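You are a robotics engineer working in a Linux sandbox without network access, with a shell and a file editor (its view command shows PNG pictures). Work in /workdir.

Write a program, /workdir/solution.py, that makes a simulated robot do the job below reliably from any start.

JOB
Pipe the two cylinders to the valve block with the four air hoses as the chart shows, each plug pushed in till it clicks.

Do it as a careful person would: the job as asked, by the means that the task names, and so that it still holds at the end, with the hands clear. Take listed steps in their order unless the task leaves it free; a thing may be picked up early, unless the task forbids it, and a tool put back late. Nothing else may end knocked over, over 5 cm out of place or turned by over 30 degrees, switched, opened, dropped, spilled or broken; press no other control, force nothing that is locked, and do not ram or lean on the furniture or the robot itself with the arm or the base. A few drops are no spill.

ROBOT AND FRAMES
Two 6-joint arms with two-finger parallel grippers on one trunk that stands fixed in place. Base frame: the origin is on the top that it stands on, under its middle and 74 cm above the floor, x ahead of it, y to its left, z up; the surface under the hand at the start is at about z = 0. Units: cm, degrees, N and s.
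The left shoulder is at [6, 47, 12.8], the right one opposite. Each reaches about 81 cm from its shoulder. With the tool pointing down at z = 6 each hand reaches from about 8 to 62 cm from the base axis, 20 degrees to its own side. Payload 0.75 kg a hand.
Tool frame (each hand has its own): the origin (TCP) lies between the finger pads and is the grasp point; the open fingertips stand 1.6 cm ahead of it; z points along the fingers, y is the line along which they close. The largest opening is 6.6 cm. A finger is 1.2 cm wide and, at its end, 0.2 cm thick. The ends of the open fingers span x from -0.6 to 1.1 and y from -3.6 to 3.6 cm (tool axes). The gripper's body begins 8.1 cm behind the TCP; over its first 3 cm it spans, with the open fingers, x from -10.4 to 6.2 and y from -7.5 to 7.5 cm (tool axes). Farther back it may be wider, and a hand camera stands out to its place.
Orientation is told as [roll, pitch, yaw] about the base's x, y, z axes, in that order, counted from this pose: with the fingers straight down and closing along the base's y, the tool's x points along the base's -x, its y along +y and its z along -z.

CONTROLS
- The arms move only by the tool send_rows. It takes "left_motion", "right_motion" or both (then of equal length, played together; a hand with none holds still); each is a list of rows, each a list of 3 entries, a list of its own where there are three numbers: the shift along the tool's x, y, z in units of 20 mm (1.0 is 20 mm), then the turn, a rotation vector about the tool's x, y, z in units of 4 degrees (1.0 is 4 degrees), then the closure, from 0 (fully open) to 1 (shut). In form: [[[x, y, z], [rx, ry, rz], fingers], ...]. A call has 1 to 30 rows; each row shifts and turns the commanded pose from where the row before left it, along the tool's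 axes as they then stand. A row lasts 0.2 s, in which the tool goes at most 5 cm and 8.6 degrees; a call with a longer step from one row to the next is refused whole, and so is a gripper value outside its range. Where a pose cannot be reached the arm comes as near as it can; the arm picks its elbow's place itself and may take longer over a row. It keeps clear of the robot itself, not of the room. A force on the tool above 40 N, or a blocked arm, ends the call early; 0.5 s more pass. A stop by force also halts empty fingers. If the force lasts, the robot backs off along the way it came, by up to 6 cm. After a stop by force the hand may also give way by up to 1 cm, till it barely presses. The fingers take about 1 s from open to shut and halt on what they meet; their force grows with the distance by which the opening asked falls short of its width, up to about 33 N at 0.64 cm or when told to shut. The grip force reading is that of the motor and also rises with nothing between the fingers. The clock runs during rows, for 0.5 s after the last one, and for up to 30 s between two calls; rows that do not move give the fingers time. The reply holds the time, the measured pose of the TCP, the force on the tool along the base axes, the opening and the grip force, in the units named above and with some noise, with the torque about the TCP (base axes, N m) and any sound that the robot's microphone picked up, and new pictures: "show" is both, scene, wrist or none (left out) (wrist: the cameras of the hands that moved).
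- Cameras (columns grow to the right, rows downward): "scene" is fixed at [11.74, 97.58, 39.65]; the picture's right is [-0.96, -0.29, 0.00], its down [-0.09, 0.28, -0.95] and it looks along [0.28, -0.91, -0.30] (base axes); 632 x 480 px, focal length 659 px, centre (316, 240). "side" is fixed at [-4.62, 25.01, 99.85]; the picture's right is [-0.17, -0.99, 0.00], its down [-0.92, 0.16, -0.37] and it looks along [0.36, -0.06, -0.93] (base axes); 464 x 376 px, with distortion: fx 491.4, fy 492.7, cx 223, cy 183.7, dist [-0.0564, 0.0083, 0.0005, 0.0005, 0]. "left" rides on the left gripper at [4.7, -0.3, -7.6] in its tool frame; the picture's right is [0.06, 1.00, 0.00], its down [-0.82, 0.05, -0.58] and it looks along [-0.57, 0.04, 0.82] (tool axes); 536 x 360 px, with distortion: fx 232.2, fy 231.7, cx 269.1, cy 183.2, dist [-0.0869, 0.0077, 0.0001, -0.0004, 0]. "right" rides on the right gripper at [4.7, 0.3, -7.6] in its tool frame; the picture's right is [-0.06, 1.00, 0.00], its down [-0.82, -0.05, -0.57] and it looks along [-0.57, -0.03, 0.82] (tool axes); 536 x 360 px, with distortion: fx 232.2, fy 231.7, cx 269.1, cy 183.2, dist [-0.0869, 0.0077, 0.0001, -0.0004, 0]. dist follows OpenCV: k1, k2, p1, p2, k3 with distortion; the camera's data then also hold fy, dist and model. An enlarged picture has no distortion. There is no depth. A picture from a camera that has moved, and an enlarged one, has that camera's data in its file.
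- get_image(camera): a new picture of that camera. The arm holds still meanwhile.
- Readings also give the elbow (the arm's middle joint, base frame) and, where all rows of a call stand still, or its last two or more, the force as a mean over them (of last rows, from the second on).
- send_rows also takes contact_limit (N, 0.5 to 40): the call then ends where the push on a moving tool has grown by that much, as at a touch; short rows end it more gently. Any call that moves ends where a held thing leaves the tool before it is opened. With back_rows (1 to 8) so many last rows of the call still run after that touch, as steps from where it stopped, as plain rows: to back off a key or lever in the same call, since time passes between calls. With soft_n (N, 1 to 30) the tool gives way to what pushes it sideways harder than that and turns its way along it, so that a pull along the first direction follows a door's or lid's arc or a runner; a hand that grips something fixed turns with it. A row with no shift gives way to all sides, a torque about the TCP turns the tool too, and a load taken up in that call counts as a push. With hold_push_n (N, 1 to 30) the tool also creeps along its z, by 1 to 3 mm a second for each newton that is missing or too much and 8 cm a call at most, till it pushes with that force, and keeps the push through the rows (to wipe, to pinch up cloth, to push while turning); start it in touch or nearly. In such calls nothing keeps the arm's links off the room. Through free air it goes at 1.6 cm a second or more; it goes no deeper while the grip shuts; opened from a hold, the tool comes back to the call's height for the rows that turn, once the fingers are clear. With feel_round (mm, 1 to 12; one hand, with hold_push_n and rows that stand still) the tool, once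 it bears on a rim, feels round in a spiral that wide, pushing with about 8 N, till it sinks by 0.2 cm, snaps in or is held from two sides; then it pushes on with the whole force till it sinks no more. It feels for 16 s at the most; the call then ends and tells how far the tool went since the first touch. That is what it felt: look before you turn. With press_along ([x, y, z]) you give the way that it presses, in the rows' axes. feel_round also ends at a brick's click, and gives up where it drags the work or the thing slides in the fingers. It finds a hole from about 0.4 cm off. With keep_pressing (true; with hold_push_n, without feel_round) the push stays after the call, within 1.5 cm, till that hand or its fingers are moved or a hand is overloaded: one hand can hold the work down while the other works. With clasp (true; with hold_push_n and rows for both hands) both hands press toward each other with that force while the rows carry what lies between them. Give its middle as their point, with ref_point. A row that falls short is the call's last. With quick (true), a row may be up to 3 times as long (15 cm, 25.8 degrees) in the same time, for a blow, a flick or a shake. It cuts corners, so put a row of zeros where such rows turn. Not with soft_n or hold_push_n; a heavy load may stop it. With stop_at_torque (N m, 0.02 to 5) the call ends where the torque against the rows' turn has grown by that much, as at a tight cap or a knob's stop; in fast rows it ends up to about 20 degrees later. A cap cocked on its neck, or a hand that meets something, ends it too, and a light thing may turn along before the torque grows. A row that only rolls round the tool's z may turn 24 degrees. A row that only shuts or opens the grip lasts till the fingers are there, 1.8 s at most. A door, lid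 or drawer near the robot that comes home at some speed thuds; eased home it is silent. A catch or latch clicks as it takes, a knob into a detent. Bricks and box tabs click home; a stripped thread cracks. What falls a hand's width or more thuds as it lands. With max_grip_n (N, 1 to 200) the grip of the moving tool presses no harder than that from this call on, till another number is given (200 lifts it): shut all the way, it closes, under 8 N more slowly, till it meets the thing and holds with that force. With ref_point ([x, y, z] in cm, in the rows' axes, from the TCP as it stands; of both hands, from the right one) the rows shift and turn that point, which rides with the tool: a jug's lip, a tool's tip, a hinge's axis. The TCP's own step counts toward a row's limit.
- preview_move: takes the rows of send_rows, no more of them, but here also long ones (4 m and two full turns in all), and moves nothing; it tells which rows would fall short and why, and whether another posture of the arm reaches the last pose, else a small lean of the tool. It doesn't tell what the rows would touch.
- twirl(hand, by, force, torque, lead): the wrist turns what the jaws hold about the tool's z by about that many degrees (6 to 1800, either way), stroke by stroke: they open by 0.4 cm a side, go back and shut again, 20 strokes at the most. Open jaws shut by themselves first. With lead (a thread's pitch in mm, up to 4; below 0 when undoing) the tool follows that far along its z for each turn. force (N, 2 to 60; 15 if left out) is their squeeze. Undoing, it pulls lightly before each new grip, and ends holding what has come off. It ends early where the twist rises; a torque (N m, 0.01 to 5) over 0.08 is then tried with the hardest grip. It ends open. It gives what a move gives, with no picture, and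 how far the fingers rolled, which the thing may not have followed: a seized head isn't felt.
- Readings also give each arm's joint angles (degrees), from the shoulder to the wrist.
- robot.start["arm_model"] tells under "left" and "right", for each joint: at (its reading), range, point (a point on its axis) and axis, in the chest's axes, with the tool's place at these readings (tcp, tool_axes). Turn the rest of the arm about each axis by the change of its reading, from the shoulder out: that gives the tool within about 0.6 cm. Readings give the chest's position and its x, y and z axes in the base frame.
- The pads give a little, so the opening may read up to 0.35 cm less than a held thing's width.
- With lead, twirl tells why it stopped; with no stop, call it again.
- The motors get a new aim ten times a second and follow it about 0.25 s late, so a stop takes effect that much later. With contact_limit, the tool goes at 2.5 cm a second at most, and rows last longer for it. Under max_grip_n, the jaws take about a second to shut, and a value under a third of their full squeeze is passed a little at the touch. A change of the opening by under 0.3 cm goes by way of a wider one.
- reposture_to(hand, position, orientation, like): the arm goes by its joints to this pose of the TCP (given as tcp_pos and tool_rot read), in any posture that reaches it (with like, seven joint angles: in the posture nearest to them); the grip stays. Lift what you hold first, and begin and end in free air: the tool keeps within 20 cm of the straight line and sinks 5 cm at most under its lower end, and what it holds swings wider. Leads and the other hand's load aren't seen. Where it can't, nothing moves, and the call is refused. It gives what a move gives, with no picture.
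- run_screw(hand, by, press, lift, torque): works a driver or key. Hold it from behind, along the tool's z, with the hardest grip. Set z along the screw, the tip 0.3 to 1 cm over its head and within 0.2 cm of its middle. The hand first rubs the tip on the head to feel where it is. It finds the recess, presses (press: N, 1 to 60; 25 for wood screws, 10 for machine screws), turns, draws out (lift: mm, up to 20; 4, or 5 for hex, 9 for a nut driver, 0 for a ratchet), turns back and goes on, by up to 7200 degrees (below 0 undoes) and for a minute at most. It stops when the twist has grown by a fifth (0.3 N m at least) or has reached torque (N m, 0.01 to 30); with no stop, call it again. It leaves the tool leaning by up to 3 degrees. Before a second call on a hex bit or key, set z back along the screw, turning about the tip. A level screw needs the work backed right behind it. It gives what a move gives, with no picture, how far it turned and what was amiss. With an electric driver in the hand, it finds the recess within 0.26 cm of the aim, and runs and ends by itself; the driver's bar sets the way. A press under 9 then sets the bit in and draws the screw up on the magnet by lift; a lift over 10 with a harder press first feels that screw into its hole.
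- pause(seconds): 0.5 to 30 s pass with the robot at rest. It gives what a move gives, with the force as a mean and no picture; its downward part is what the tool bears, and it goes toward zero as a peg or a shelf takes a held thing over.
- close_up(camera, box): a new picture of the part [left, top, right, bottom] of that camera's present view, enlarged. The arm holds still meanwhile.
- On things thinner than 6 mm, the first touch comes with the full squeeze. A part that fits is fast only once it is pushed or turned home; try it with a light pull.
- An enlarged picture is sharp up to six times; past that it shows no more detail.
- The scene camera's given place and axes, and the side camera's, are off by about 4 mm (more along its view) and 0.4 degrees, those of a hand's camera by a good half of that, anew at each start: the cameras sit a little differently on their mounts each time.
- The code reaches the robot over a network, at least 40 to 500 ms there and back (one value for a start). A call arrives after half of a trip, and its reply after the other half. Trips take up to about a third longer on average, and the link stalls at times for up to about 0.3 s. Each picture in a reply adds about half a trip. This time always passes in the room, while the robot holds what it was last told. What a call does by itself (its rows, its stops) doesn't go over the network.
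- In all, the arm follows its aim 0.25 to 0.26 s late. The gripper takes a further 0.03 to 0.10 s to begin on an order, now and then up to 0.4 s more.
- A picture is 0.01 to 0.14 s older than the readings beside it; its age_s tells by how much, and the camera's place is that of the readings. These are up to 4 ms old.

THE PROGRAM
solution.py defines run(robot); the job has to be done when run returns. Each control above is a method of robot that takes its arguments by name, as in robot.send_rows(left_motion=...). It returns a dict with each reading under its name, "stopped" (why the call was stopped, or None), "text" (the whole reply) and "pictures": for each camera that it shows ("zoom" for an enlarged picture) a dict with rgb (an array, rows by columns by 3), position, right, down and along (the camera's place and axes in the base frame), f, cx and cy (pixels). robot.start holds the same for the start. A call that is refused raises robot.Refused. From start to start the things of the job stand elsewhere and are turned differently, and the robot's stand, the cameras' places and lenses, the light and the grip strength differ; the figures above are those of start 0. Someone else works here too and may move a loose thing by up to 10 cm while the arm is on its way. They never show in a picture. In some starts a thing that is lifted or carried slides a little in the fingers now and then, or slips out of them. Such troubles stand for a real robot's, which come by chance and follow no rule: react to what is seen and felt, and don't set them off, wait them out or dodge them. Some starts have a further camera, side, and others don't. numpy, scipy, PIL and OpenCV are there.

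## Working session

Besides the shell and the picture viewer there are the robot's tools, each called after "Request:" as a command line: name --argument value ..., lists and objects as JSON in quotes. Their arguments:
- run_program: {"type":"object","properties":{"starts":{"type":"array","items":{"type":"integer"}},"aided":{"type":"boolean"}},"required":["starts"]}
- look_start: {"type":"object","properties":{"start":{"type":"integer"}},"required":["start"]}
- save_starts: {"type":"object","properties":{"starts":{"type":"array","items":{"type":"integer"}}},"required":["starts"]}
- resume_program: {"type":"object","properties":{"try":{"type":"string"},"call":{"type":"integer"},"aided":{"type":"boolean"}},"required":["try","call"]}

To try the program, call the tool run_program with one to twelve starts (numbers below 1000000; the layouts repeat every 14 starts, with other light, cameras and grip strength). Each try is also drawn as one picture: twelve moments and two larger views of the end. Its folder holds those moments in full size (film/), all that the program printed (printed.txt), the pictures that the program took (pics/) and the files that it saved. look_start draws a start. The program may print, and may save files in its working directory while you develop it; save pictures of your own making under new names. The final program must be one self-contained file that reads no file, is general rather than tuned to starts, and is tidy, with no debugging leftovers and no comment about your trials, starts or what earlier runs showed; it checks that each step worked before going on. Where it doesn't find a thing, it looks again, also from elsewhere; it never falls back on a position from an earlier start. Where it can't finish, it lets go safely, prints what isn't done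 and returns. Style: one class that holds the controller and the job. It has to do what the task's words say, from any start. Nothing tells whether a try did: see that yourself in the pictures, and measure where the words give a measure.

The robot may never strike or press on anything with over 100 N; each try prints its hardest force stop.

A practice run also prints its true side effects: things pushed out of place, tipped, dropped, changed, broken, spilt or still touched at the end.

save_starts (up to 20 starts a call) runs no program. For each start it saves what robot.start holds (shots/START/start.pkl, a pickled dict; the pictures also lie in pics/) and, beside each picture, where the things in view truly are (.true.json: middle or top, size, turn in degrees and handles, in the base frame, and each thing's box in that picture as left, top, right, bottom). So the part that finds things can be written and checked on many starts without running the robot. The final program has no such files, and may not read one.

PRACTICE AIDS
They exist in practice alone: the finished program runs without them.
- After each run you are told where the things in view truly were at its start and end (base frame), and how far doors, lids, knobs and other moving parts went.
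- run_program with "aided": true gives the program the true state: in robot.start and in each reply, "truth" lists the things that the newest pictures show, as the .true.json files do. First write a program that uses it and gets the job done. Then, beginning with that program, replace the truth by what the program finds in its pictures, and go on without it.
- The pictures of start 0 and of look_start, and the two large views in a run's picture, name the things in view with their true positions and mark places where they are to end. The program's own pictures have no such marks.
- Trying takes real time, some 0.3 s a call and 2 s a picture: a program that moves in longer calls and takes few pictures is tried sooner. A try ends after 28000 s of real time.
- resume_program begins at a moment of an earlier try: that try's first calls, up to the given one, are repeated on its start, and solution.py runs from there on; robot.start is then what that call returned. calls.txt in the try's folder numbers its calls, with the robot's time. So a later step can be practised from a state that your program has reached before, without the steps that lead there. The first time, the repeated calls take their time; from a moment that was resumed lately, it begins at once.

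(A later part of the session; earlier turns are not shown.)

```bash
cd /workdir/dev; sed -n 1,330p p4_job.py
```

```text
from p3_arm import *


class Job(Arm):

    # The chart

    def on_chart(self, spots):
        """Points of the board, given as (to the left, up the board)."""
        place, axes = self.board()
        return place + np.insert(spots, 0, 0, axis=-1) @ axes.T

    def chart_trials(self, view, spots, around, reach, count):
        """Trial poses of the chart, and for each the pixels at which the spots of the board would show."""
        trials = around + lattice(*np.c_[np.negative(reach), reach], (count, count, count))
        local = np.insert(spots.reshape(-1, 2), 0, 0, axis=-1) @ spin(1, CHART_LEAN).T
        turns = Rotation.from_rotvec(trials * UP, degrees=True).as_matrix()
        points = (trials * (1 - UP))[:, None] + local @ turns.transpose(0, 2, 1)
        return trials, project(view, self.origin + points @ self.plate_axes.T)

    def sight_dots(self, view):
        """Finds the chart by its eight dots and returns the colour of each port, or None."""
        inks = np.dstack([cv2.GaussianBlur(tint(view.rgb, colour)[1], (0, 0), view.focal[0] / 130) for colour in COLOURS])
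        probes = np.array(list(CHART_DOTS.values()))[:, None] + [[0, 0], [0.9, 0.9], [0.9, -0.9], [-0.9, 0.9], [-0.9, -0.9]]
        best = self.chart
        for reach, count in (((9, 9, 24), 25), ((1, 1, 4), 11)):
            trials, pixels = self.chart_trials(view, probes, best, reach, count)
            seen = sample(inks, pixels).reshape(len(trials), 2, 4, 5, 4)
            dots = seen[..., 0, :] - seen[..., 1:, :].mean(-2)
            winner = dots.max(2).sum((1, 2)).argmax()
            best = trials[winner]
        picks = [linear_sum_assignment(-group) for group in dots[winner]]
        weakest = min(group[pick].min() for group, pick in zip(dots[winner], picks))
        self.note('chart', best, round(weakest, 2))
        if weakest < 0.35:
            return None
        self.chart = best
        return dict(zip(CHART_DOTS, (COLOURS[k] for pick in picks for k in pick[1])))

    def read_chart(self):
        for pose in self.reachable(CHART_POSES):
            self.travel(pose)
            colours = self.sight_dots(self.look(self.on_chart(np.array([0.0, 17.0])), 1.4))
            if colours:
                return colours
        raise RuntimeError('the chart could not be read')

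    def trace_chart(self, views):
        """Measures the chart's pose more closely, on the lower border of the bright board."""
        border = np.array([(y, 0.45, 0, 1) for y in range(-20, 21)]
                          + [(side * CHART_HALF_WIDTH, up, -side, 0) for side in (-1, 1) for up in range(1, 11)])
        for reach, gap in (((2, 2, 4), 0.4), ((0.4, 0.4, 0.8), 0.15)):
            probes = np.array([border[:, :2] + border[:, 2:] * gap, border[:, :2] - border[:, 2:] * gap])
            scores = 0
            for view in views:
                trials, pixels = self.chart_trials(view, probes, self.chart, reach, 17)
                light = np.log(cv2.GaussianBlur(view.rgb.mean(-1), (0, 0), 0.8) + 10)
                shown = in_picture(view, pixels) & (sample(covered(view, self.fingers_in(view), 6), pixels) < 0.5)
                inner, outer = np.split(np.where(shown, sample(light, pixels), np.nan), 2, axis=1)
                scores = scores + np.nansum(np.clip(inner - outer, -0.4, 0.4), axis=1)
            self.chart = trials[scores.argmax()]
        self.note('traced', self.chart, round(scores.max(), 1))

    def chart_floor(self):
        """The middle of the chart's lower edge, and level axes: backward, to the left and up."""
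        place, axes = self.board()
        return place, axes @ spin(1, -CHART_LEAN)

    def caught_hoses(self):
        """Colour and side of each plug that lies behind the line of the chart's lower edge: its hose may run under it."""
        views = []
        for pose in self.reachable(EDGE_POSES):
            self.travel(pose)
            views.append(self.look())
        self.trace_chart(views)
        place, axes = self.chart_floor()
        caught = set()
        for view in views:
            for colour in COLOURS:
                for score, centre, _ in self.loose_plugs(view, colour):
                    behind, aside, _ = (centre - place) @ axes
                    if score > 0.75 and -0.5 < behind < 12 and abs(aside) < CHART_HALF_WIDTH + 12:
                        self.note('edge', colour, round(score, 2), behind, aside)
                        caught.add((colour, np.sign(aside)))
        return sorted(caught)

    def find_catch(self, view, colour, side, cell=0.08):
        """Where a hose goes in under the board toward one side, and where the fingers can take it, both as
        (backward, to the left) from the middle of the lower edge. None if it lies free."""
        place, axes = self.chart_floor()
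        back, aside = np.meshgrid(np.arange(-4, -0.05, cell), side * np.arange(-24, 24, cell))
        pixels = project(view, place + np.dstack([back, aside, np.full_like(back, HOSE_RADIUS)]) @ axes.T)
        hose = (sample(tint(view.rgb, colour)[1], pixels) > 0.45) & in_picture(view, pixels)
        hose = ndimage.binary_opening(hose & (sample(covered(view, self.fingers_in(view), 3), pixels) < 0.5))
        self.dbg = sample(view.rgb, pixels), hose
        touching = hose & (back > -0.45)
        if not touching.any():
            return None
        outmost = np.unravel_index(np.where(touching, side * aside, -99).argmax(), hose.shape)
        labels = ndimage.label(ndimage.binary_dilation(hose, iterations=2))[0]
        hose &= labels == labels[outmost]
        spots = np.c_[back[hose], aside[hose]]
        entry = np.array([0, aside[outmost] - side * HOSE_RADIUS])
        band = spots[abs(np.linalg.norm(spots - entry, axis=1) - 1.7) < 0.4]
        if not len(band) or (side * spots[:, 1]).max() > min(side * entry[1] + 3, CHART_HALF_WIDTH + 0.5):
            return None
        return entry, band.mean(0)

    def peel(self, entry, spot, side, home):
        """One stroke that draws some hose out from under the board. The light chart would follow a plain pull,
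        so the hose is wound on the fingers, which bear against the board meanwhile, and unwound again."""
        def pose(tip, heading, tilt=WINDING_TILT):
            axes = home[1] @ turn([sideways, -tilt, 0]) @ spin(2, heading) @ FINGERS_DOWN
            return tip - axes @ FINGER_END, axes

        def roll(tip, start, end, tilt=WINDING_TILT):
            first, last = np.r_[self.where(FINGER_END)[:2], tip[2], start, tilt], np.r_[tip, end, WINDING_TILT]
            keys = np.linspace(first, last, int(abs(end - start) / 17) + 2)[1:]
            self.follow([self.inverse(*pose(key[:3], *key[3:])) for key in keys], quick=True, stop_at_torque=0.6)

        place, axes = self.chart_floor()
        grip = place + axes @ [*spot, 0]
        for sideways in range(0, -31, -5):
            if self.posture(*pose(grip + axes @ [1, side * 3, 5], 0)) is not None:
                break
        heading = heading_of(axes @ [*(spot - entry), 0]) - heading_of(home[1][:, 0])
        tilt = WINDING_TILT - 6 * abs(level(heading)[1])
        heading, sweep = max(((start, 165 - side * self.inverse(*pose(grip, start))[5])
                              for start in (heading, heading + 180)), key=lambda way: way[1] * (way[1] < 330))
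        self.note('peel', entry, spot, round(heading), round(sweep), sideways)
        self.closure = 1 - 1.7 / FULL_OPENING
        self.travel(pose(grip - axes[:, 0] * 1.5 + UP * 5, heading, tilt), pose(grip + UP * 1.6, heading, tilt), arches=(0,))
        self.look(self.where(UP * 1.2), 2.2)
        self.set_down(FINGER_END, grip + UP * 0.1)
        self.closure = 1.0
        self.nudge(FINGER_END, -UP * 0.25)
        self.grip(0)
        self.look(self.where(UP * 1.2), 2.2)
        if self.opening() > 0.1:
            self.relax()
            aside, wound = entry[1] + side * sweep * 0.005, heading + side * sweep
            roll(home[0] + home[1] @ [-0.8, aside - side * 0.5, -0.4], heading, wound, tilt)
            self.look(self.where(UP * 1.2), 2.2)
            roll(home[0] + home[1] @ [-3.2, aside, 0.5], wound, wound - side * (140 + (side * wound - 140) % 180))
            self.look(self.where(UP * 1.2), 2.2)
        self.grip(2)
        self.shift(UP * 6 - axes[:, 0])

    def free_hose(self, colour, side):
        home = self.chart_floor()
        aside = side * 10
        for _ in range(12):
            self.closure = 0.0
            self.travel(next(self.reachable((self.chart[0] - back, aside + left, 21, yaw, tilt)
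                                            for back, left, yaw, tilt in CATCH_POSES)))
            view = self.look()
            for _ in range(2):
                self.trace_chart([view])
            catch = self.find_catch(view, colour, side)
            if catch is None:
                return
            aside = catch[0][1]
            self.peel(*catch, side, home)

    # Taking a plug

    def fingers_in(self, view):
        return view.tool[0] + finger_points(self.opening()) @ view.tool[1].T

    def loose_plugs(self, view, colour):
        corners = self.on_chart(lattice((-CHART_HALF_WIDTH, CHART_HALF_WIDTH), (0.6, CHART_LENGTH), (0, 0), (9, 9, 1))[:, :2])
        ports = [self.port(name) + box_corners([-0.9, 0.9, -0.9, 0.9, -0.5, 2.8 * (name in self.seated)]) for name in PORTS]
        hidden = np.maximum(covered(view, [corners, *ports]), covered(view, self.fingers_in(view), 3))
        fittings = covered(view, [self.origin + box_corners(box) @ self.plate_axes.T for box in FITTINGS])
        self.dbg = hidden
        return find_lying_plugs(view, colour, hidden, fittings)

    def plan_grasp(self, centre, along, least_opening=2.0):
        """The easiest way to take a lying plug, or None. The jaws may stand skew; they turn the plug as they shut."""
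        best = None
        for skew in (0, 12, -12, 22, -22, 32, -32, 42, -42):
            opening = least_opening + abs(skew) * 0.04
            aim = spin(2, skew) @ along
            for angle in (GRIP_ANGLE, 65, 55):
                for lean in (0, 8, -8, 16, -16):
                    cost = abs(angle - GRIP_ANGLE) * 0.15 + lean ** 2 * 0.012 + abs(skew) * 0.1
                    axes = turn(aim, lean) @ grip_axes(aim, np.cross(aim, UP), angle)
                    place = centre - along * 0.15 - axes[:, 2] * GRIP_AHEAD
                    if best and cost > best.cost or any(self.posture(place + UP * z, axes) is None for z in (0, 7)):
                        continue
                    body, fingers = self.room(place, axes, opening)
                    cost += 3 * max(0, 1.4 - body) + 3 * max(0, 0.6 - fingers)
                    if body > 0.5 and fingers > -0.1 and (best is None or cost < best.cost):
                        best = SimpleNamespace(cost=cost, place=place, axes=axes, opening=opening, skew=skew, angle=angle)
        return best

    def rise(self):
        place, axes = self.pose()
        for height in (TRAVEL_HEIGHT, 14, 11):
            goal = np.r_[place[:2], height]
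            if place[2] < height - 1 and self.posture(goal, axes) is not None:
                return [(goal, axes)]
        return []

    def measure_lying(self, colour, centre, along, doubt):
        """Measures a plug from close by, and how much of other hoses lies beside its barrel, ahead of it and behind."""
        view = self.look(centre, 3)
        hulls = [cv2.convexHull(project(view, finger[:12]).astype(np.float32)) for finger in self.fingers_in(view)]
        fit = fit_lying_plug(view, colour, centre, along, doubt, hulls)
        if fit.support < 0.18:
            self.note('lying', None, view=view, fits=[fit])
            return None
        fit.along = unit(fit.along * (1 - UP))
        axes = frame_of(fit.along, np.cross(UP, fit.along))
        free = 1 - covered(view, [*self.fingers_in(view), fit.centre + turned(BARREL) @ axes.T], 3)
        inks = {other: tint(view.rgb, other)[1] * free for other in COLOURS[1:]}

        def clutter(lengthwise, across, colours):
            spots = fit.centre + lattice(lengthwise, across, (-0.35, -0.35), (9, 25, 1)) @ axes.T
            seen = np.max([sample(inks[other], project(view, spots.reshape(25, 9, 3))) for other in colours], 0)
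            return (seen > 0.5).mean() * np.ptp(across)

        others = [other for other in inks if other != colour]
        fit.beside = clutter((-0.9, 0.9), (-1.4, 1.4), others)
        fit.ahead, fit.behind = clutter((2.3, 3.3), (-0.7, 0.7), others), clutter((-3.3, -2.3), (-0.7, 0.7), others)
        self.note('lying', fit.centre, fit.along, round(fit.support, 2), 'clutter', np.array([fit.beside, fit.ahead, fit.behind]), view=view, fits=[fit])
        return fit

    def part_hoses(self, plug, ahead):
        """Sets the nearly shut fingers down at one end of a plug and opens them, to sweep other hoses aside."""
        grasp = self.plan_grasp(plug.centre + plug.along * (3.2 if ahead else -2.9), plug.along, 3.6)
        if grasp is None or grasp.skew:
            return
        between = UP * GRIP_AHEAD
        aim = grasp.place + grasp.axes @ between
        self.closure = 1 - 0.7 / FULL_OPENING
        self.line(grasp.place + UP * 2.2, grasp.axes, step=1.0)
        self.set_down(between, aim)
        self.grip(4.4)
        self.shift(UP * 4)

    def set_down(self, point, aim):
        self.creep(point, aim + UP * 1.0, 0.4, within=0.15, tries=2)
        for height in (0.6, 0, -0.05):
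            self.nudge(point, aim + UP * height - self.where(point))
        self.note('down', self.where(point) - aim)

    def close_in(self, colour, centre, along):
        """Brings the open hand over a plug and measures it from there. It may have been moved meanwhile."""
        ends = [True, False]
        for _ in range(6):
            grasp = self.plan_grasp(centre, along)
            if grasp is None:
                return None
            self.closure = 0.0
            self.travel(*self.rise() * int(np.linalg.norm(self.pose()[0] - centre) > 12), (grasp.place + UP * 7, grasp.axes))
            seen = [(score - 0.03 * np.linalg.norm(at - centre), at, way)
                    for score, at, way in self.loose_plugs(self.look(), colour)]
            score, at, way = max(seen, key=lambda plug: plug[0], default=(0, centre, along))
            self.note('near', round(score, 2), at, way)
            if score < 0.55:
                return None
            if np.linalg.norm(at - centre) < 2 and angle_between(way, along) < 25:
                plug = self.measure_lying(colour, at, way, 0.6)
                if plug is None or plug.beside < 0.08 or not ends:
                    return plug
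                self.part_hoses(plug, ends.pop(-1 if plug.ahead > plug.behind + 0.05 else 0))
            centre, along = at, way
        return None

    def check_hold(self, colour, view=None):
        """Measures the plug between the fingers."""
        if not 0.95 < self.opening() < 1.4:
            raise RuntimeError('the plug is not between the fingers')
        view = self.in_hand(view or self.look(self.where(HELD_CENTRE), 2.5))
        fit = fit_held_plug(view, colour, *((self.held.centre, self.held.along) if self.held else (HELD_CENTRE, HELD_ALONG)))
        fit.tip = fit.centre + fit.along * PLUG_HALF
        self.note('held', fit.centre - HELD_CENTRE, round(angle_between(fit.along, UP), 1), round(fit.along[1] * 57, 1), round(fit.support, 2), view=view, fits=[fit])
        if fit.support < 0.15:
            raise RuntimeError('the plug is not seen between the fingers')
        if not 38 < angle_between(fit.along, UP) < 85 or np.linalg.norm(fit.centre - HELD_CENTRE - HELD_ALONG * 0.25) > 0.8:
            raise RuntimeError('the plug has slipped in the fingers')
        self.held = fit

    def take(self, colour, plug):
        grasp = self.plan_grasp(plug.centre, plug.along)
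        if grasp is None:
            raise RuntimeError('the plug is out of reach')
        self.note('grasp', round(grasp.cost, 1), grasp.skew, grasp.angle)
        self.closure = 1 - grasp.opening / FULL_OPENING
        self.line(grasp.place + UP * 2.2, grasp.axes, step=1.0)
        closer = self.measure_lying(colour, plug.centre, plug.along, 0.3)
        centre = closer.centre if closer and closer.support > 0.6 * plug.support else plug.centre
        self.set_down(UP * GRIP_AHEAD, np.r_[centre[:2], max(centre[2], 0.4)] - plug.along * 0.15)
        self.grip(0)
        self.shift(UP * 7)
        self.check_hold(colour)

    def fetch(self, colour):
        """Looks for a loose plug of a colour from one place after another and takes it. Of two, the left one."""
        mistaken = []
        for pose in self.reachable(SURVEY_POSES):
            self.closure = 0.0
            self.travel(*self.rise(), pose)
            choice = []
            for score, centre, along in self.loose_plugs(self.look(), colour)[:4]:
                grasp = self.plan_grasp(centre, along)
                self.note('plug', round(score, 2), (centre - self.origin) @ self.plate_axes, round(heading_of(along)), grasp and round(grasp.cost, 1))
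                if grasp and score > 0.7 and all(np.linalg.norm(centre - other) > 1 for other in mistaken):
                    choice.append((min(score, 1.05) + 0.003 * centre[1] - 0.02 * grasp.cost, centre, along))
            if choice:
                _, centre, along = max(choice, key=lambda plug: plug[0])
                plug = self.close_in(colour, centre, along)
                if plug:
                    return self.take(colour, plug)
                mistaken.append(centre)
        raise RuntimeError(f'no loose {colour} plug was found within reach')

    def first_reachable(self, poses):
        for pose in poses:
            if self.posture(*pose) is not None and min(self.room(*pose, 3)) > 1:
                return [pose]
        return []

    def swing_tail(self, name):
        """Poses that let the hose hang and then trail, so that its free end comes to lie where the hand can take it."""
        axes = self.pose()[1]
        x, y, z, heading = {'1': (10, 31, 42, 68), 'LIFT DOWN': (16, 26, 37, 52)}.get(name, (16, 26, 37, 44))
        trail = np.array(PORTS[name]) + level(heading)[:2] * 16
        poses = self.first_reachable((self.on_plate(13 + dx, 30, 20), axes) for dx in (0, 3, 6))
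```

```bash
cd /workdir/dev; sed -n 330,490p p4_job.py; cat exp1.py; cat exp_peel.py; cat devlog.py
```

```text
        poses = self.first_reachable((self.on_plate(13 + dx, 30, 20), axes) for dx in (0, 3, 6))
        for spot in ((x - 3, y + 2, z, -20, 18), (x, y, z, 45, 22), (*trail, 22, 40, 22)):
            poses += self.first_reachable(self.over_plate(*np.add(spot, (dx, 0, 0, 0, tilt)))
                                          for dx in (0, 2, 4, 7) for tilt in (0, 8, 16))
        return poses

    # Plugging in

    def entry_axes(self, heading):
        return grip_axes(-UP, np.cross(UP, level(heading))) @ grip_axes(self.held.along, np.eye(3)[1]).T

    def plan_entry(self, name):
        """The heading of the hand for pushing the held plug straight down into a port."""
        best = None
        wanted = -100 if name.startswith('LID') else -25
        for heading in range(-120, 46, 5):
            axes = self.entry_axes(heading)
            place = self.port(name) + UP * 1.2 - axes @ self.held.centre
            back = place - axes[:, 2] * 4
            postures = [self.posture(spot, axes) for spot in (place, back, back + UP * 9, place + UP * 10)]
            if any(q is None for q in postures):
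                continue
            body, fingers = self.room(place, axes, 2.4)
            cost = (abs(heading - wanted) * 0.02 + 2 * max(0, 2.5 - body) + 3 * max(0, 0.6 - fingers)
                    + max(0, 1.5 - self.room(back, axes, 2.4)[0]) + 0.1 * max(0, 35 - postures[0][4]))
            if body > 0.3 and fingers > 0 and (best is None or cost < best[0]):
                best = cost, heading
        self.note('entry', name, best)
        if best is None:
            raise RuntimeError('the plug sits too awkwardly in the fingers')
        return best[1]

    def hover(self, top, heading, height):
        axes = self.entry_axes(heading)
        return top + UP * height - axes @ self.held.tip, axes

    def sight_port(self, name, top, doubt):
        """Measures the held plug and the port under it in one picture and returns the port's middle."""
        view = self.look((self.where(self.held.centre - self.held.along) + top) / 2, 2.2)
        self.check_hold(self.wanted[name], view)
        fit = fit_port(view, top, doubt, self.held.hulls)
        self.note('port', fit.centre - self.port(name), round(fit.support, 2), 'tip', self.where(self.held.tip) - fit.centre, 'tilt', self.pose()[1] @ self.held.along * 57, view=view, fits=[self.held, fit])
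        return fit.centre if fit.support > 0.3 else top

    def enter(self, top):
        """Lowers the pin into the port, feeling round for it if need be. Tells whether it is in."""
        tip = self.held.tip
        for step in (0.45 + (self.where(tip) - top)[2], 0.25, 0.25, 0.25):
            self.follow([self.joints() + self.dip(tip)[1] * step])
            self.note('sunk', self.where(tip) - top)
            if (top - self.where(tip))[2] > 0.3 or self.force()[2] > 5.5:
                break
        if (top - self.where(tip))[2] < 0.3:
            self.call('send_rows', left_motion=[[[0, 0, 0], [0, 0, 0], 1]] * 5, hold_push_n=7, feel_round=3,
                      press_along=(self.reading()[1].T @ -UP).tolist())
            self.lag = np.zeros(6)
            self.note('FELT', self.where(tip) - top)
        miss = self.where(tip) - top
        return miss[2] < -0.3 and np.hypot(*miss[:2]) < 0.6

    def press(self, top, clicks):
        """Presses the plug straight down till it clicks. The joints are soft: each is led by as much as its share
        of the load bends it, and only the shoulder moves on."""
        tip, start, shoulder = self.held.tip, self.joints(), np.eye(6)[1]
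        poses = [self.forward(start + change) for change in np.eye(6) / 10]
        levers = np.array([(self.where(tip) - place - axes @ tip)[2] for place, axes in poses]) / np.radians(10)
        for push in (8, 12, 15, 18, 20, 22):
            if self.clicks > clicks or (top - self.where(tip))[2] > 1.3:
                break
            self.lead((start - self.joints()) * (1 - shoulder) + JOINT_PLAY * shoulder + push * levers / JOINT_STIFFNESS)
            self.note('push', push, self.where(tip) - top, self.joints() - start)

    def insert(self, name, via):
        heading = self.plan_entry(name)
        top = self.port(name)
        place, axes = self.hover(top, heading, 9)
        self.travel(*via, (place - level(heading) * 2, axes))
        self.check_hold(self.wanted[name])
        heading = self.plan_entry(name)
        self.line(*self.hover(top, heading, 1.8), step=2.0)
        clicks = self.clicks
        for _ in range(3):
            top = self.sight_port(name, top, 0.6)
            if angle_between(self.pose()[1] @ self.held.along, -UP) > 3:
                self.line(*self.hover(top, self.plan_entry(name), 1.2), step=1.0)
            self.creep(self.held.tip, top, 0.7, within=0.2, tries=3)
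            top = self.sight_port(name, top, 0.3)
            self.creep(self.held.tip, top, 0.35)
            self.note('aim', self.where(self.held.tip) - top)
            if self.enter(top):
                self.press(top, clicks)
            self.note('RESULT', name, self.clicks > clicks, self.where(self.held.tip) - top, self.lag)
            self.relax()
            if self.clicks > clicks:
                break
            self.sight_port(name, top, 0.3)
            for _ in range(3):
                self.nudge(self.held.tip, UP * np.clip((top - self.where(self.held.tip))[2] + 1.4, 0, 1.2))
        else:
            raise RuntimeError(f'the plug did not click into {name}')
        self.look(self.where(self.held.tip), 2.2)
        self.seated[name] = self.wanted[name]
        self.held = None
        self.grip(2.4)
        self.shift(-self.pose()[1][:, 2] * 4, step=1.5)
        self.look(top + UP, 2)
        self.shift(UP * 9)

    # The job

    def let_go(self, name):
        """Lays down what the hand may hold, where it can be taken again, and leaves the hand open in free air."""
        self.held = None
        self.relax()
        if self.closure == 1 and self.opening() > 0.3:
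            other = [port for port, colour in self.seated.items() if colour == self.wanted[name]]
            y = min(PORTS[other[0]][1] + 20, 30) if other else 26
            axes = self.plate_axes @ grip_axes(level(80), np.cross(level(80), UP))
            poses = [pose for z in (TRAVEL_HEIGHT, 2.2)
                     for pose in self.first_reachable((self.on_plate(x, y, z), axes) for x in (16, 18, 14))]
            self.travel(*self.rise(), *poses)
        self.grip(3)
        self.shift(UP * 6)

    def connect(self, name):
        colour = self.wanted[name]
        self.fetch(colour)
        self.insert(name, self.rise() if colour in self.seated.values() else self.swing_tail(name))

    def prepare(self):
        type(self)(self.robot, 'right').line(*RIGHT_REST)
        self.find_plate((np.array([x, y, 30.0]), FINGERS_DOWN)
                        for x, y in ((22, 17), (28, 17), (17, 20), (24, 27), (26, 7), (34, 17)))
        self.wanted = self.read_chart()
        for colour, side in self.caught_hoses():
            self.free_hose(colour, side)

    def run(self):
        self.prepare()
        for name in ORDER:
            for _ in range(3):
                try:
                    self.connect(name)
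                    break
                except RuntimeError as trouble:
                    self.note('TROUBLE', trouble)
                    self.let_go(name)
        self.closure = 0.0
        for spot in ((-1, 8, 26, 0, -5), (-10, 6, 24, -20, 30), (8, 0, 24, 0, -15)):
            for pose in self.first_reachable([self.over_plate(*spot)]):
                self.travel(pose)
                self.look()
        print('DONE', self.seated, self.pops)
from devlog import *
class E(X):
    MAXT=1
    def shot(s):
        r=s.call('get_image',camera='scene');print('      ',[(t['centre']) for t in r.get('truth') or [] if t['name'] in(s.col+' hose plug','air line chart')],[t['yaw'] for t in r.get('truth') or [] if t['name']=='air line chart'],s.now['right_tcp_pos'],s.now['right_ft_force'],s.now['left_ft_force'],s.now['right_gripper_width'])
    def pinch_poses(self):
        edge = 1 if self.side == 'left' else -1
        backward, _, upward = self.board()[1].T
        axes = frame_of(-upward, backward * edge)
        return [(self.on_chart(np.array([edge * (CHART_HALF_WIDTH + gap), 10.5])), axes) for gap in (6, -3.5)]
    def steady_chart(self):
        beside, around = self.pinch_poses()
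        self.closure = 0.0
        self.travel((beside[0] + [-4, 0, 9], beside[1]))
        self.line(*beside, step=1.5)
        self.look()
        self.line(*around, step=1.5)
        self.look()
        self.grip(0)
        self.lead(self.lag + [0, 3, 0, 0, 0, 0])
    def leave_chart(self):
        beside = self.pinch_poses()[0]
        self.relax()
        self.grip(6.6)
        self.line(*beside, step=1.5)
        self.travel((beside[0] + [-4, 0, 9], beside[1]))
    def haul(s,goal,axes,most=17):
        for k in range(16):
            way=goal-s.pose()[0]
            if np.linalg.norm(way)<1.5 or -s.force()@unit(way)>most: break
            try: s.line(s.pose()[0]+way*min(1,2.5/np.linalg.norm(way)),axes,step=1.)
            except RuntimeError as e: print(e);break
            s.shot()
    def run(s):
        h=type(s)(s.robot,'right');h.line(*RIGHT_REST)
        s.find_plate((np.array([x, y, 30.0]), FINGERS_DOWN) for x, y in ((22, 17), (28, 17), (17, 20), (24, 27), (26, 7), (34, 17)))
        s.wanted=s.read_chart()
        caught=s.caught_hoses();print(caught)
        h.adopt(np.r_[np.zeros(11), s.calibration[11:]]);h.chart=s.chart
        s.col='red'
        s.travel(s.over_plate(14,4,27,0,0));v=s.look();yc=s.find_catch(v,'red',1)[0][1];ang=42 if 6.3<yc<8.9 else 27;print(yc,ang)
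        c=[p for p in s.loose_plugs(v,'red') if p[0]>.8 and p[2][1]<0]
        plug=s.close_in('red',*c[0][1:]);s.take('red',plug);s.held=None
        p,R=s.pose();ax=s.plate_axes@grip_axes(level(135),np.cross(level(135),UP));d=level(90+ang);ax2=s.plate_axes@grip_axes(d,np.cross(d,UP))
        via=[(s.on_plate(18,0,9),s.plate_axes@spin(2,-60)@s.plate_axes.T@R),(s.on_plate(16,14,7),ax)]
        s.travel(*via,arches=(0,));s.shot()
        h.steady_chart();s.shot()
        C=np.array([25,yc,6.5])
        s.line(s.on_plate(*(C+d*(yc+12))),ax2);s.shot()
        s.haul(s.on_plate(*(C+d*(yc+36))),ax2,20);s.shot();s.relax();s.shot()
        s.shift(-d*7);s.grip(3);s.shift(UP*8);s.closure=0.;s.travel(s.over_plate(15,16,24,0,0));s.look();s.shot()
from devlog import *
class E(X):
    MAXT=1
    def shot(s):
        r=s.call('get_image',camera='scene');print('      ',[(t['centre']) for t in r.get('truth') or [] if t['name'] in(s.col+' hose plug','air line chart')],[t['yaw'] for t in r.get('truth') or [] if t['name']=='air line chart'],s.now['right_tcp_pos'],s.now['right_ft_force'],s.now['left_ft_force'],s.now['right_gripper_width'])
    def pinch_poses(self):
        edge = 1 if self.side == 'left' else -1
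        backward, _, upward = self.board()[1].T
        axes = frame_of(-upward, backward * edge)
        return [(self.on_chart(np.array([edge * (CHART_HALF_WIDTH + gap), 10.5])), axes) for gap in (6, -3.5)]
    def steady_chart(self):
        beside, around = self.pinch_poses()
        self.closure = 0.0
        self.travel((beside[0] + [-4, 0, 9], beside[1]))
        self.line(*beside, step=1.5)
        self.look()
        self.line(*around, step=1.5)
        self.look()
        self.grip(0)
        self.lead(self.lag + [0, 3, 0, 0, 0, 0])
    def leave_chart(self):
        beside = self.pinch_poses()[0]
        self.relax()
        self.grip(6.6)
        self.line(*beside, step=1.5)
        self.travel((beside[0] + [-4, 0, 9], beside[1]))
    def haul(s,goal,axes,most=17):
        for k in range(16):
            way=goal-s.pose()[0]
            if np.linalg.norm(way)<1.5 or -s.force()@unit(way)>most: break
            try: s.line(s.pose()[0]+way*min(1,2.5/np.linalg.norm(way)),axes,step=1.)
            except RuntimeError as e: print(e);break
            s.shot()
    def run(s):
        h=type(s)(s.robot,'right');h.line(*RIGHT_REST)
        s.find_plate((np.array([x, y, 30.0]), FINGERS_DOWN) for x, y in ((22, 17), (28, 17), (17, 20), (24, 27), (26, 7), (34, 17)))
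        s.wanted=s.read_chart()
        caught=s.caught_hoses();print(caught)
        h.adopt(np.r_[np.zeros(11), s.calibration[11:]]);h.chart=s.chart
        if ('red',1) not in caught:
            h.col=s.col='blue'
            h.find_plate(h.reachable(((0, -13, 27, 10, 5, 15), (3, -10, 24, 10, 0, 35), (-2, -10, 28, 20, 0, 25))))
            s.steady_chart();s.shot()
            h.travel(h.over_plate(20,-27,20,20,10))
            c=[p for p in h.loose_plugs(h.look(),'blue') if p[0]>.7 and p[2][1]<0];print(c)
            plug=h.close_in('blue',*c[0][1:])
            h.shift=lambda by,**k:Arm.shift(h,by/4,**k)
            h.take('blue',plug);h.shot();del h.shift
            h.haul(h.pose()[0]+[-2,-8,0],None);h.haul(h.pose()[0]+[-6,4,0],None)
            h.grip(3);h.shift(UP*8);h.travel(h.over_plate(20,-22,20,20,10));h.look();s.leave_chart();s.shot()
            return
        s.col='red'
        s.travel(s.over_plate(14,4,27,0,0))
        c=[p for p in s.loose_plugs(s.look(),'red') if p[0]>.8 and p[2][1]<0]
        plug=s.close_in('red',*c[0][1:]);s.take('red',plug);s.held=None
        p,R=s.pose();ax=s.plate_axes@grip_axes(level(125),np.cross(level(125),UP));ax2=s.plate_axes@grip_axes(level(95),np.cross(level(95),UP))
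        via=[(s.on_plate(18,0,9),s.plate_axes@spin(2,-60)@s.plate_axes.T@R),(s.on_plate(17,14,6),ax)]
        s.travel(*via,arches=(0,));s.shot()
        h.steady_chart();s.shot()
        s.line(s.on_plate(21.5,26,4),ax2);s.shot()
        s.haul(s.on_plate(22.5,48,4),ax2);s.relax();s.shot()
        s.travel((s.on_plate(19,26,8),ax2),via[1],via[0],(s.on_plate(19,-3,3),via[0][1]),arches=(0,))
        s.grip(3);s.shift(UP*8);s.closure=0.;s.travel(s.over_plate(19,16,22,0,0));s.look();s.travel(s.over_plate(20,29,22,0,0));s.shot()
        c=[p for p in s.loose_plugs(s.look(),'red') if p[0]>.7 and p[2][1]>0];print(c)
        plug=s.close_in('red',*c[0][1:])
        s.shift=lambda by,**k:Arm.shift(s,by/4,**k)
        s.take('red',plug);s.shot();del s.shift
        s.haul(s.pose()[0]+[-2,14,0],None);s.relax();s.shot()
        s.line(s.on_plate(22,30,2.5));s.grip(3);s.shift(UP*8);s.closure=0.;h.leave_chart();s.travel(s.over_plate(17,16,24,0,0));s.look();s.shot()
import sys,pickle,inspect,os
from p4_job import *
np.set_printoptions(precision=2,suppress=True,linewidth=170,legacy='1.25')
SKIP={'call','send','follow','line','shift','grip','nudge','travel','look','<lambda>','<genexpr>','<listcomp>'}
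def overlay(v,fits,txt):
    im=np.clip((np.maximum(v.rgb,0)/255)**.7*255,0,255).astype(np.uint8).copy()
    for f in fits:
        for h in f.hulls: cv2.polylines(im,[(h*16).astype(np.int32)],True,(0,255,0),1,cv2.LINE_AA,4)
    cv2.putText(im,txt,(3,15),0,.5,(255,0,255),2);return im
class Logged:
    MAXT=3
    log=[];fits=[]
    def note(s,*w,view=None,fits=()):
        print('    >',*w)
        if w[0]=='TROUBLE':
            s.troubles=getattr(s,'troubles',0)+1
            if s.troubles>=s.MAXT: raise KeyboardInterrupt
        if view is not None: s.fits.append((len(s.log),w[0],cv2.imencode('.jpg',overlay(view,fits,f'{len(s.log)} {w[0]}')[...,::-1])[1]))
    def call(s,name,**k):
        st=[];f=sys._getframe(1)
        while f:
            if f.f_code.co_name not in SKIP and '/dev/' in f.f_code.co_filename: st.append(f.f_code.co_name)
            f=f.f_back
        o=super().call(name,**k);o=dict(o);o['tag']='<'.join(st[:2]);o['call']=name;o['args']=k;o['cal']=s.calibration;o['seated']=dict(s.seated);o['chart']=s.chart;o['side']=s.side;s.log.append(o)
        ex=[l[:70] for l in o['text'].split('\n') if l.startswith(('heard','the left tool went'))]
        if 'left_tcp_pos' in o and name!='get_image':
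            p,R=s.pose();print(len(s.log),o['tag'],o['time'],((p-s.origin)@s.plate_axes),'F',o[s.side+'_ft_force'],'w',o[s.side+'_gripper_width'],'R'*(s.side=='right'),(o['stopped'] or '')[:90],ex or '')
        else:
            T=o.get('truth') or [];P=s.where(HELD_CENTRE);tr=[t for t in T if t['name'].endswith('plug') and 'hose' in t['name']]
            ch=[(t['centre'],t['yaw']) for t in T if t['name']=='air line chart' and (abs(t['yaw']+90)>.5 or abs(t['centre'][1]-15)>.3)]
            row=min((18.3,23.3,28.3),key=lambda r:abs(r-s.origin[0]));P=(P-s.origin)@s.plate_axes
            tr=sorted(((t['name'].split()[0],(np.array(t['centre'])-[row,15,0]).round(1),t['tilt']) for t in tr),key=lambda t:np.linalg.norm(t[1]-P))[:1]
            print(len(s.log),'PIC',o['tag'],*tr,ch or '',ex or '')
        return o
    def go(s):
        s.log.clear();s.fits.clear();out=sys.stdout;sys.stdout=open('trace.txt','w',buffering=1)
        try: s.run()
        except KeyboardInterrupt: print('ABORT')
        finally: sys.stdout=out;print(''.join([l[:150] for l in open('trace.txt') if any(w in l for w in('TROUBLE','DONE','ABORT','Not done'))][-6:]));pickle.dump(s.log,open('log.pkl','wb'));pickle.dump(s.fits,open('fits.pkl','wb'))
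class X(Logged,Job): pass
```

Request:
run_program --starts '[0,11,10,4]' --aided true

```text
start 0: the program ran to its end; ended at 114 s after 76 calls; force stops 0; side effects: al chart is still touched; picture: runs/033_start0/film.png
truly, at the start (base frame, cm): blue air hose middle [42.6, 6.4, 0.3]; blue hose plug middle [43.2, 27.4, 0.6], turned 179.0 degrees; blue hose plug middle [42.2, -14.5, 0.6], turned 0.0 degrees; yellow air hose middle [38.0, 21.1, 0.3]; yellow hose plug middle [39.2, 42.0, 0.6], turned -4.0 degrees; yellow hose plug middle [36.8, 0.2, 0.6], turned 177.0 degrees; red air hose middle [48.9, 21.5, 0.4]; red hose plug middle [51.7, 42.2, 0.7], turned -12.0 degrees; red hose plug middle [46.3, 0.8, 0.6], turned 175.0 degrees; black air hose middle [41.3, 12.7, 0.5]; black hose plug middle [40.7, 33.6, 0.6], turned -180.0 degrees; black hose plug middle [45.4, -7.7, 0.6], turned 19.0 degrees; air line chart middle [58.2, 15.1, 13.3], turned -90.0 degrees; plug-in relay middle [31.8, -22.8, 2.0], turned -90.0 degrees; red fuse middle [25.8, -22.8, 1.9], turned -90.0 degrees; terminal plug middle [19.8, -26.0, 1.7], turned -90.0 degrees
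truly, at the end (base frame, cm): blue air hose middle [42.3, 6.4, 0.3]; blue hose plug middle [40.4, 27.2, 0.6], turned 11.0 degrees; blue hose plug middle [41.7, -14.5, 0.7], turned 175.0 degrees; yellow air hose middle [37.4, 21.2, 0.3]; yellow hose plug middle [38.7, 42.1, 0.7], turned -12.0 degrees; yellow hose plug middle [36.7, 0.2, 0.7], turned 177.0 degrees; red air hose middle [38.6, 40.0, 1.2]; red hose plug middle [53.4, 41.0, 0.7], turned 137.0 degrees; red hose plug middle [27.3, 53.0, 0.7], turned -176.0 degrees; black air hose middle [41.0, 12.8, 0.4]; black hose plug middle [38.6, 33.7, 0.7], turned 6.0 degrees; black hose plug middle [44.4, -7.8, 0.7], turned -163.0 degrees; air line chart middle [52.8, 18.3, 13.3], turned -79.0 degrees; plug-in relay middle [31.8, -22.8, 2.0], turned -90.0 degrees; main board middle [43.8, -30.0, 2.5], turned -90.0 degrees; red fuse middle [25.8, -22.8, 1.9], turned -90.0 degrees

start 11: the program ran to its end; ended at 102 s after 83 calls; force stops 0; side effects: al chart is still touched; picture: runs/033_start11/film.png
truly, at the start (base frame, cm): blue air hose middle [44.1, 6.8, 0.3]; blue hose plug middle [43.0, 27.7, 0.6], turned -177.0 degrees; blue hose plug middle [45.4, -14.2, 0.6], turned 3.0 degrees; yellow air hose middle [35.5, 14.9, 1.4]; yellow hose plug middle [31.8, 35.0, 1.9], turned -104.0 degrees; yellow hose plug middle [36.7, -5.9, 0.6], turned 0.0 degrees; red air hose middle [47.6, 21.4, 0.4]; red hose plug middle [50.2, 42.2, 0.7], turned -16.0 degrees; red hose plug middle [45.5, 0.7, 0.7], turned 173.0 degrees; black air hose middle [38.0, 23.2, 0.3]; black hose plug middle [36.0, 44.1, 0.6], turned -171.0 degrees; black hose plug middle [40.0, 2.3, 0.6], turned 5.0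 degrees; plug-in relay middle [31.8, -22.8, 2.0], turned -90.0 degrees; red fuse middle [25.8, -22.8, 1.9], turned -90.0 degrees; terminal plug middle [19.8, -26.0, 1.7], turned -90.0 degrees; plug-in relay middle [31.8, -27.6, 2.0], turned -90.0 degrees
truly, at the end (base frame, cm): blue air hose middle [41.2, 9.3, 0.3]; blue hose plug middle [40.2, 30.0, 0.7], turned -170.0 degrees; blue hose plug middle [38.5, -11.4, 0.7], turned -13.0 degrees; yellow air hose middle [35.5, 14.9, 1.4]; yellow hose plug middle [31.8, 35.0, 1.9], turned -104.0 degrees; yellow hose plug middle [36.7, -5.9, 0.6], turned 0.0 degrees; red air hose middle [41.5, 42.1, 0.9]; red hose plug middle [51.2, 43.6, 0.7], turned -38.0 degrees; red hose plug middle [35.7, 57.8, -0.8], turned 59.0 degrees; black air hose middle [38.0, 23.2, 0.3]; black hose plug middle [36.0, 44.1, 0.6], turned -171.0 degrees; black hose plug middle [40.0, 2.3, 0.7], turned 5.0 degrees; air line chart middle [53.8, 17.4, 13.3], turned -82.0 degrees; plug-in relay middle [31.8, -22.8, 2.0], turned -90.0 degrees; main board middle [43.8, -30.0, 2.5], turned -90.0 degrees; plug-in relay middle [31.8, -27.6, 2.0], turned -90.0 degrees

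start 10: the program ran to its end; ended at 100 s after 77 calls; force stops 0; side effects: al chart is still touched; picture: runs/033_start10/film.png
truly, at the start (base frame, cm): blue air hose middle [47.8, 4.8, 0.3]; blue hose plug middle [47.9, 25.8, 0.6], turned 179.0 degrees; blue hose plug middle [47.9, -16.2, 0.6], turned 0.0 degrees; yellow air hose middle [42.2, 22.7, 0.3]; yellow hose plug middle [47.0, 43.0, 0.6], turned -11.0 degrees; yellow hose plug middle [39.3, 2.1, 0.6], turned -178.0 degrees; red air hose middle [52.8, 20.4, 0.4]; red hose plug middle [55.3, 41.1, 0.7], turned 176.0 degrees; red hose plug middle [50.8, -0.2, 0.7], turned -4.0 degrees; black air hose middle [42.8, 23.6, 0.3]; black hose plug middle [41.9, 44.5, 0.6], turned 180.0 degrees; black hose plug middle [44.3, 2.7, 0.6], turned -4.0 degrees; red fuse middle [30.8, -22.8, 1.9], turned -90.0 degrees; plug-in relay middle [36.8, -22.8, 2.0], turned -90.0 degrees; terminal plug middle [24.8, -26.0, 1.7], turned -90.0 degrees; yellow fuse middle [30.8, -27.6, 1.9], turned -90.0 degrees
truly, at the end (base frame, cm): blue air hose middle [45.0, 5.1, 0.5]; blue hose plug middle [43.3, 25.9, 0.7], turned -169.0 degrees; blue hose plug middle [44.4, -15.9, 0.7], turned -6.0 degrees; yellow air hose middle [41.8, 21.9, 0.4]; yellow hose plug middle [51.3, 40.1, 0.7], turned 87.0 degrees; yellow hose plug middle [38.6, 1.7, 0.7], turned 177.0 degrees; red air hose middle [44.6, 34.7, 1.3]; red hose plug middle [48.0, 38.0, 0.8], turned -101.0 degrees; red hose plug middle [32.7, 46.3, 0.7], turned -157.0 degrees; black air hose middle [43.1, 23.5, 0.3]; black hose plug middle [44.8, 44.3, 0.7], turned -10.0 degrees; black hose plug middle [44.2, 2.7, 0.7], turned 2.0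 degrees; air line chart middle [61.1, 16.3, 13.3], turned -80.0 degrees; main board middle [48.8, -30.0, 2.5], turned -90.0 degrees; plug-in relay middle [36.8, -22.8, 2.0], turned -90.0 degrees; plug-in relay middle [36.8, -27.6, 2.0], turned -90.0 degrees

start 4: the program ran to its end; ended at 116 s after 77 calls; force stops 0; side effects: al chart is still touched; picture: runs/033_start4/film.png
truly, at the start (base frame, cm): blue air hose middle [41.7, 24.6, 0.5]; blue hose plug middle [38.7, 45.0, 0.7], turned 14.0 degrees; blue hose plug middle [38.8, 4.2, 0.7], turned 168.0 degrees; yellow air hose middle [39.7, 7.8, 0.4]; yellow hose plug middle [34.8, 27.7, 0.6], turned 25.0 degrees; yellow hose plug middle [40.5, -13.1, 0.6], turned -179.0 degrees; red air hose middle [47.7, 21.3, 0.4]; red hose plug middle [50.6, 42.0, 0.7], turned 176.0 degrees; red hose plug middle [45.5, 0.6, 0.6], turned -5.0 degrees; black air hose middle [38.0, 13.6, 0.4]; black hose plug middle [46.9, 32.2, 0.7], turned 147.0 degrees; black hose plug middle [36.0, -6.7, 0.6], turned 7.0 degrees; plug-in relay middle [31.8, -37.2, 2.0], turned -90.0 degrees; relay unit chassis middle [30.3, -56.0, 4.1], turned -90.0 degrees; plug-in relay middle [31.8, -32.4, 2.0], turned -90.0 degrees; power converter middle [25.8, -37.2, 1.8], turned -90.0 degrees
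truly, at the end (base frame, cm): blue air hose middle [37.8, 25.8, 0.5]; blue hose plug middle [37.6, 46.5, 0.7], turned -168.0 degrees; blue hose plug middle [39.0, 5.0, 0.7], turned -2.0 degrees; yellow air hose middle [39.1, 7.9, 0.4]; yellow hose plug middle [34.2, 28.1, 0.7], turned 19.0 degrees; yellow hose plug middle [40.2, -13.0, 0.7], turned 180.0 degrees; red air hose middle [33.8, 36.8, 2.6]; red hose plug middle [49.6, 31.2, 1.0], turned 107.0 degrees; red hose plug middle [23.4, 48.9, 0.7], turned 179.0 degrees; black air hose middle [37.7, 15.0, 0.5]; black hose plug middle [37.7, 36.0, 0.7], turned -178.0 degrees; black hose plug middle [37.6, -6.0, 0.7], turned -3.0 degrees; air line chart middle [53.5, 17.7, 13.3], turned -78.0 degrees; plug-in relay middle [31.8, -22.8, 2.0], turned -90.0 degrees; main board middle [43.8, -30.0, 2.5], turned -90.0 degrees; plug-in relay middle [31.8, -27.6, 2.0], turned -90.0 degrees
```

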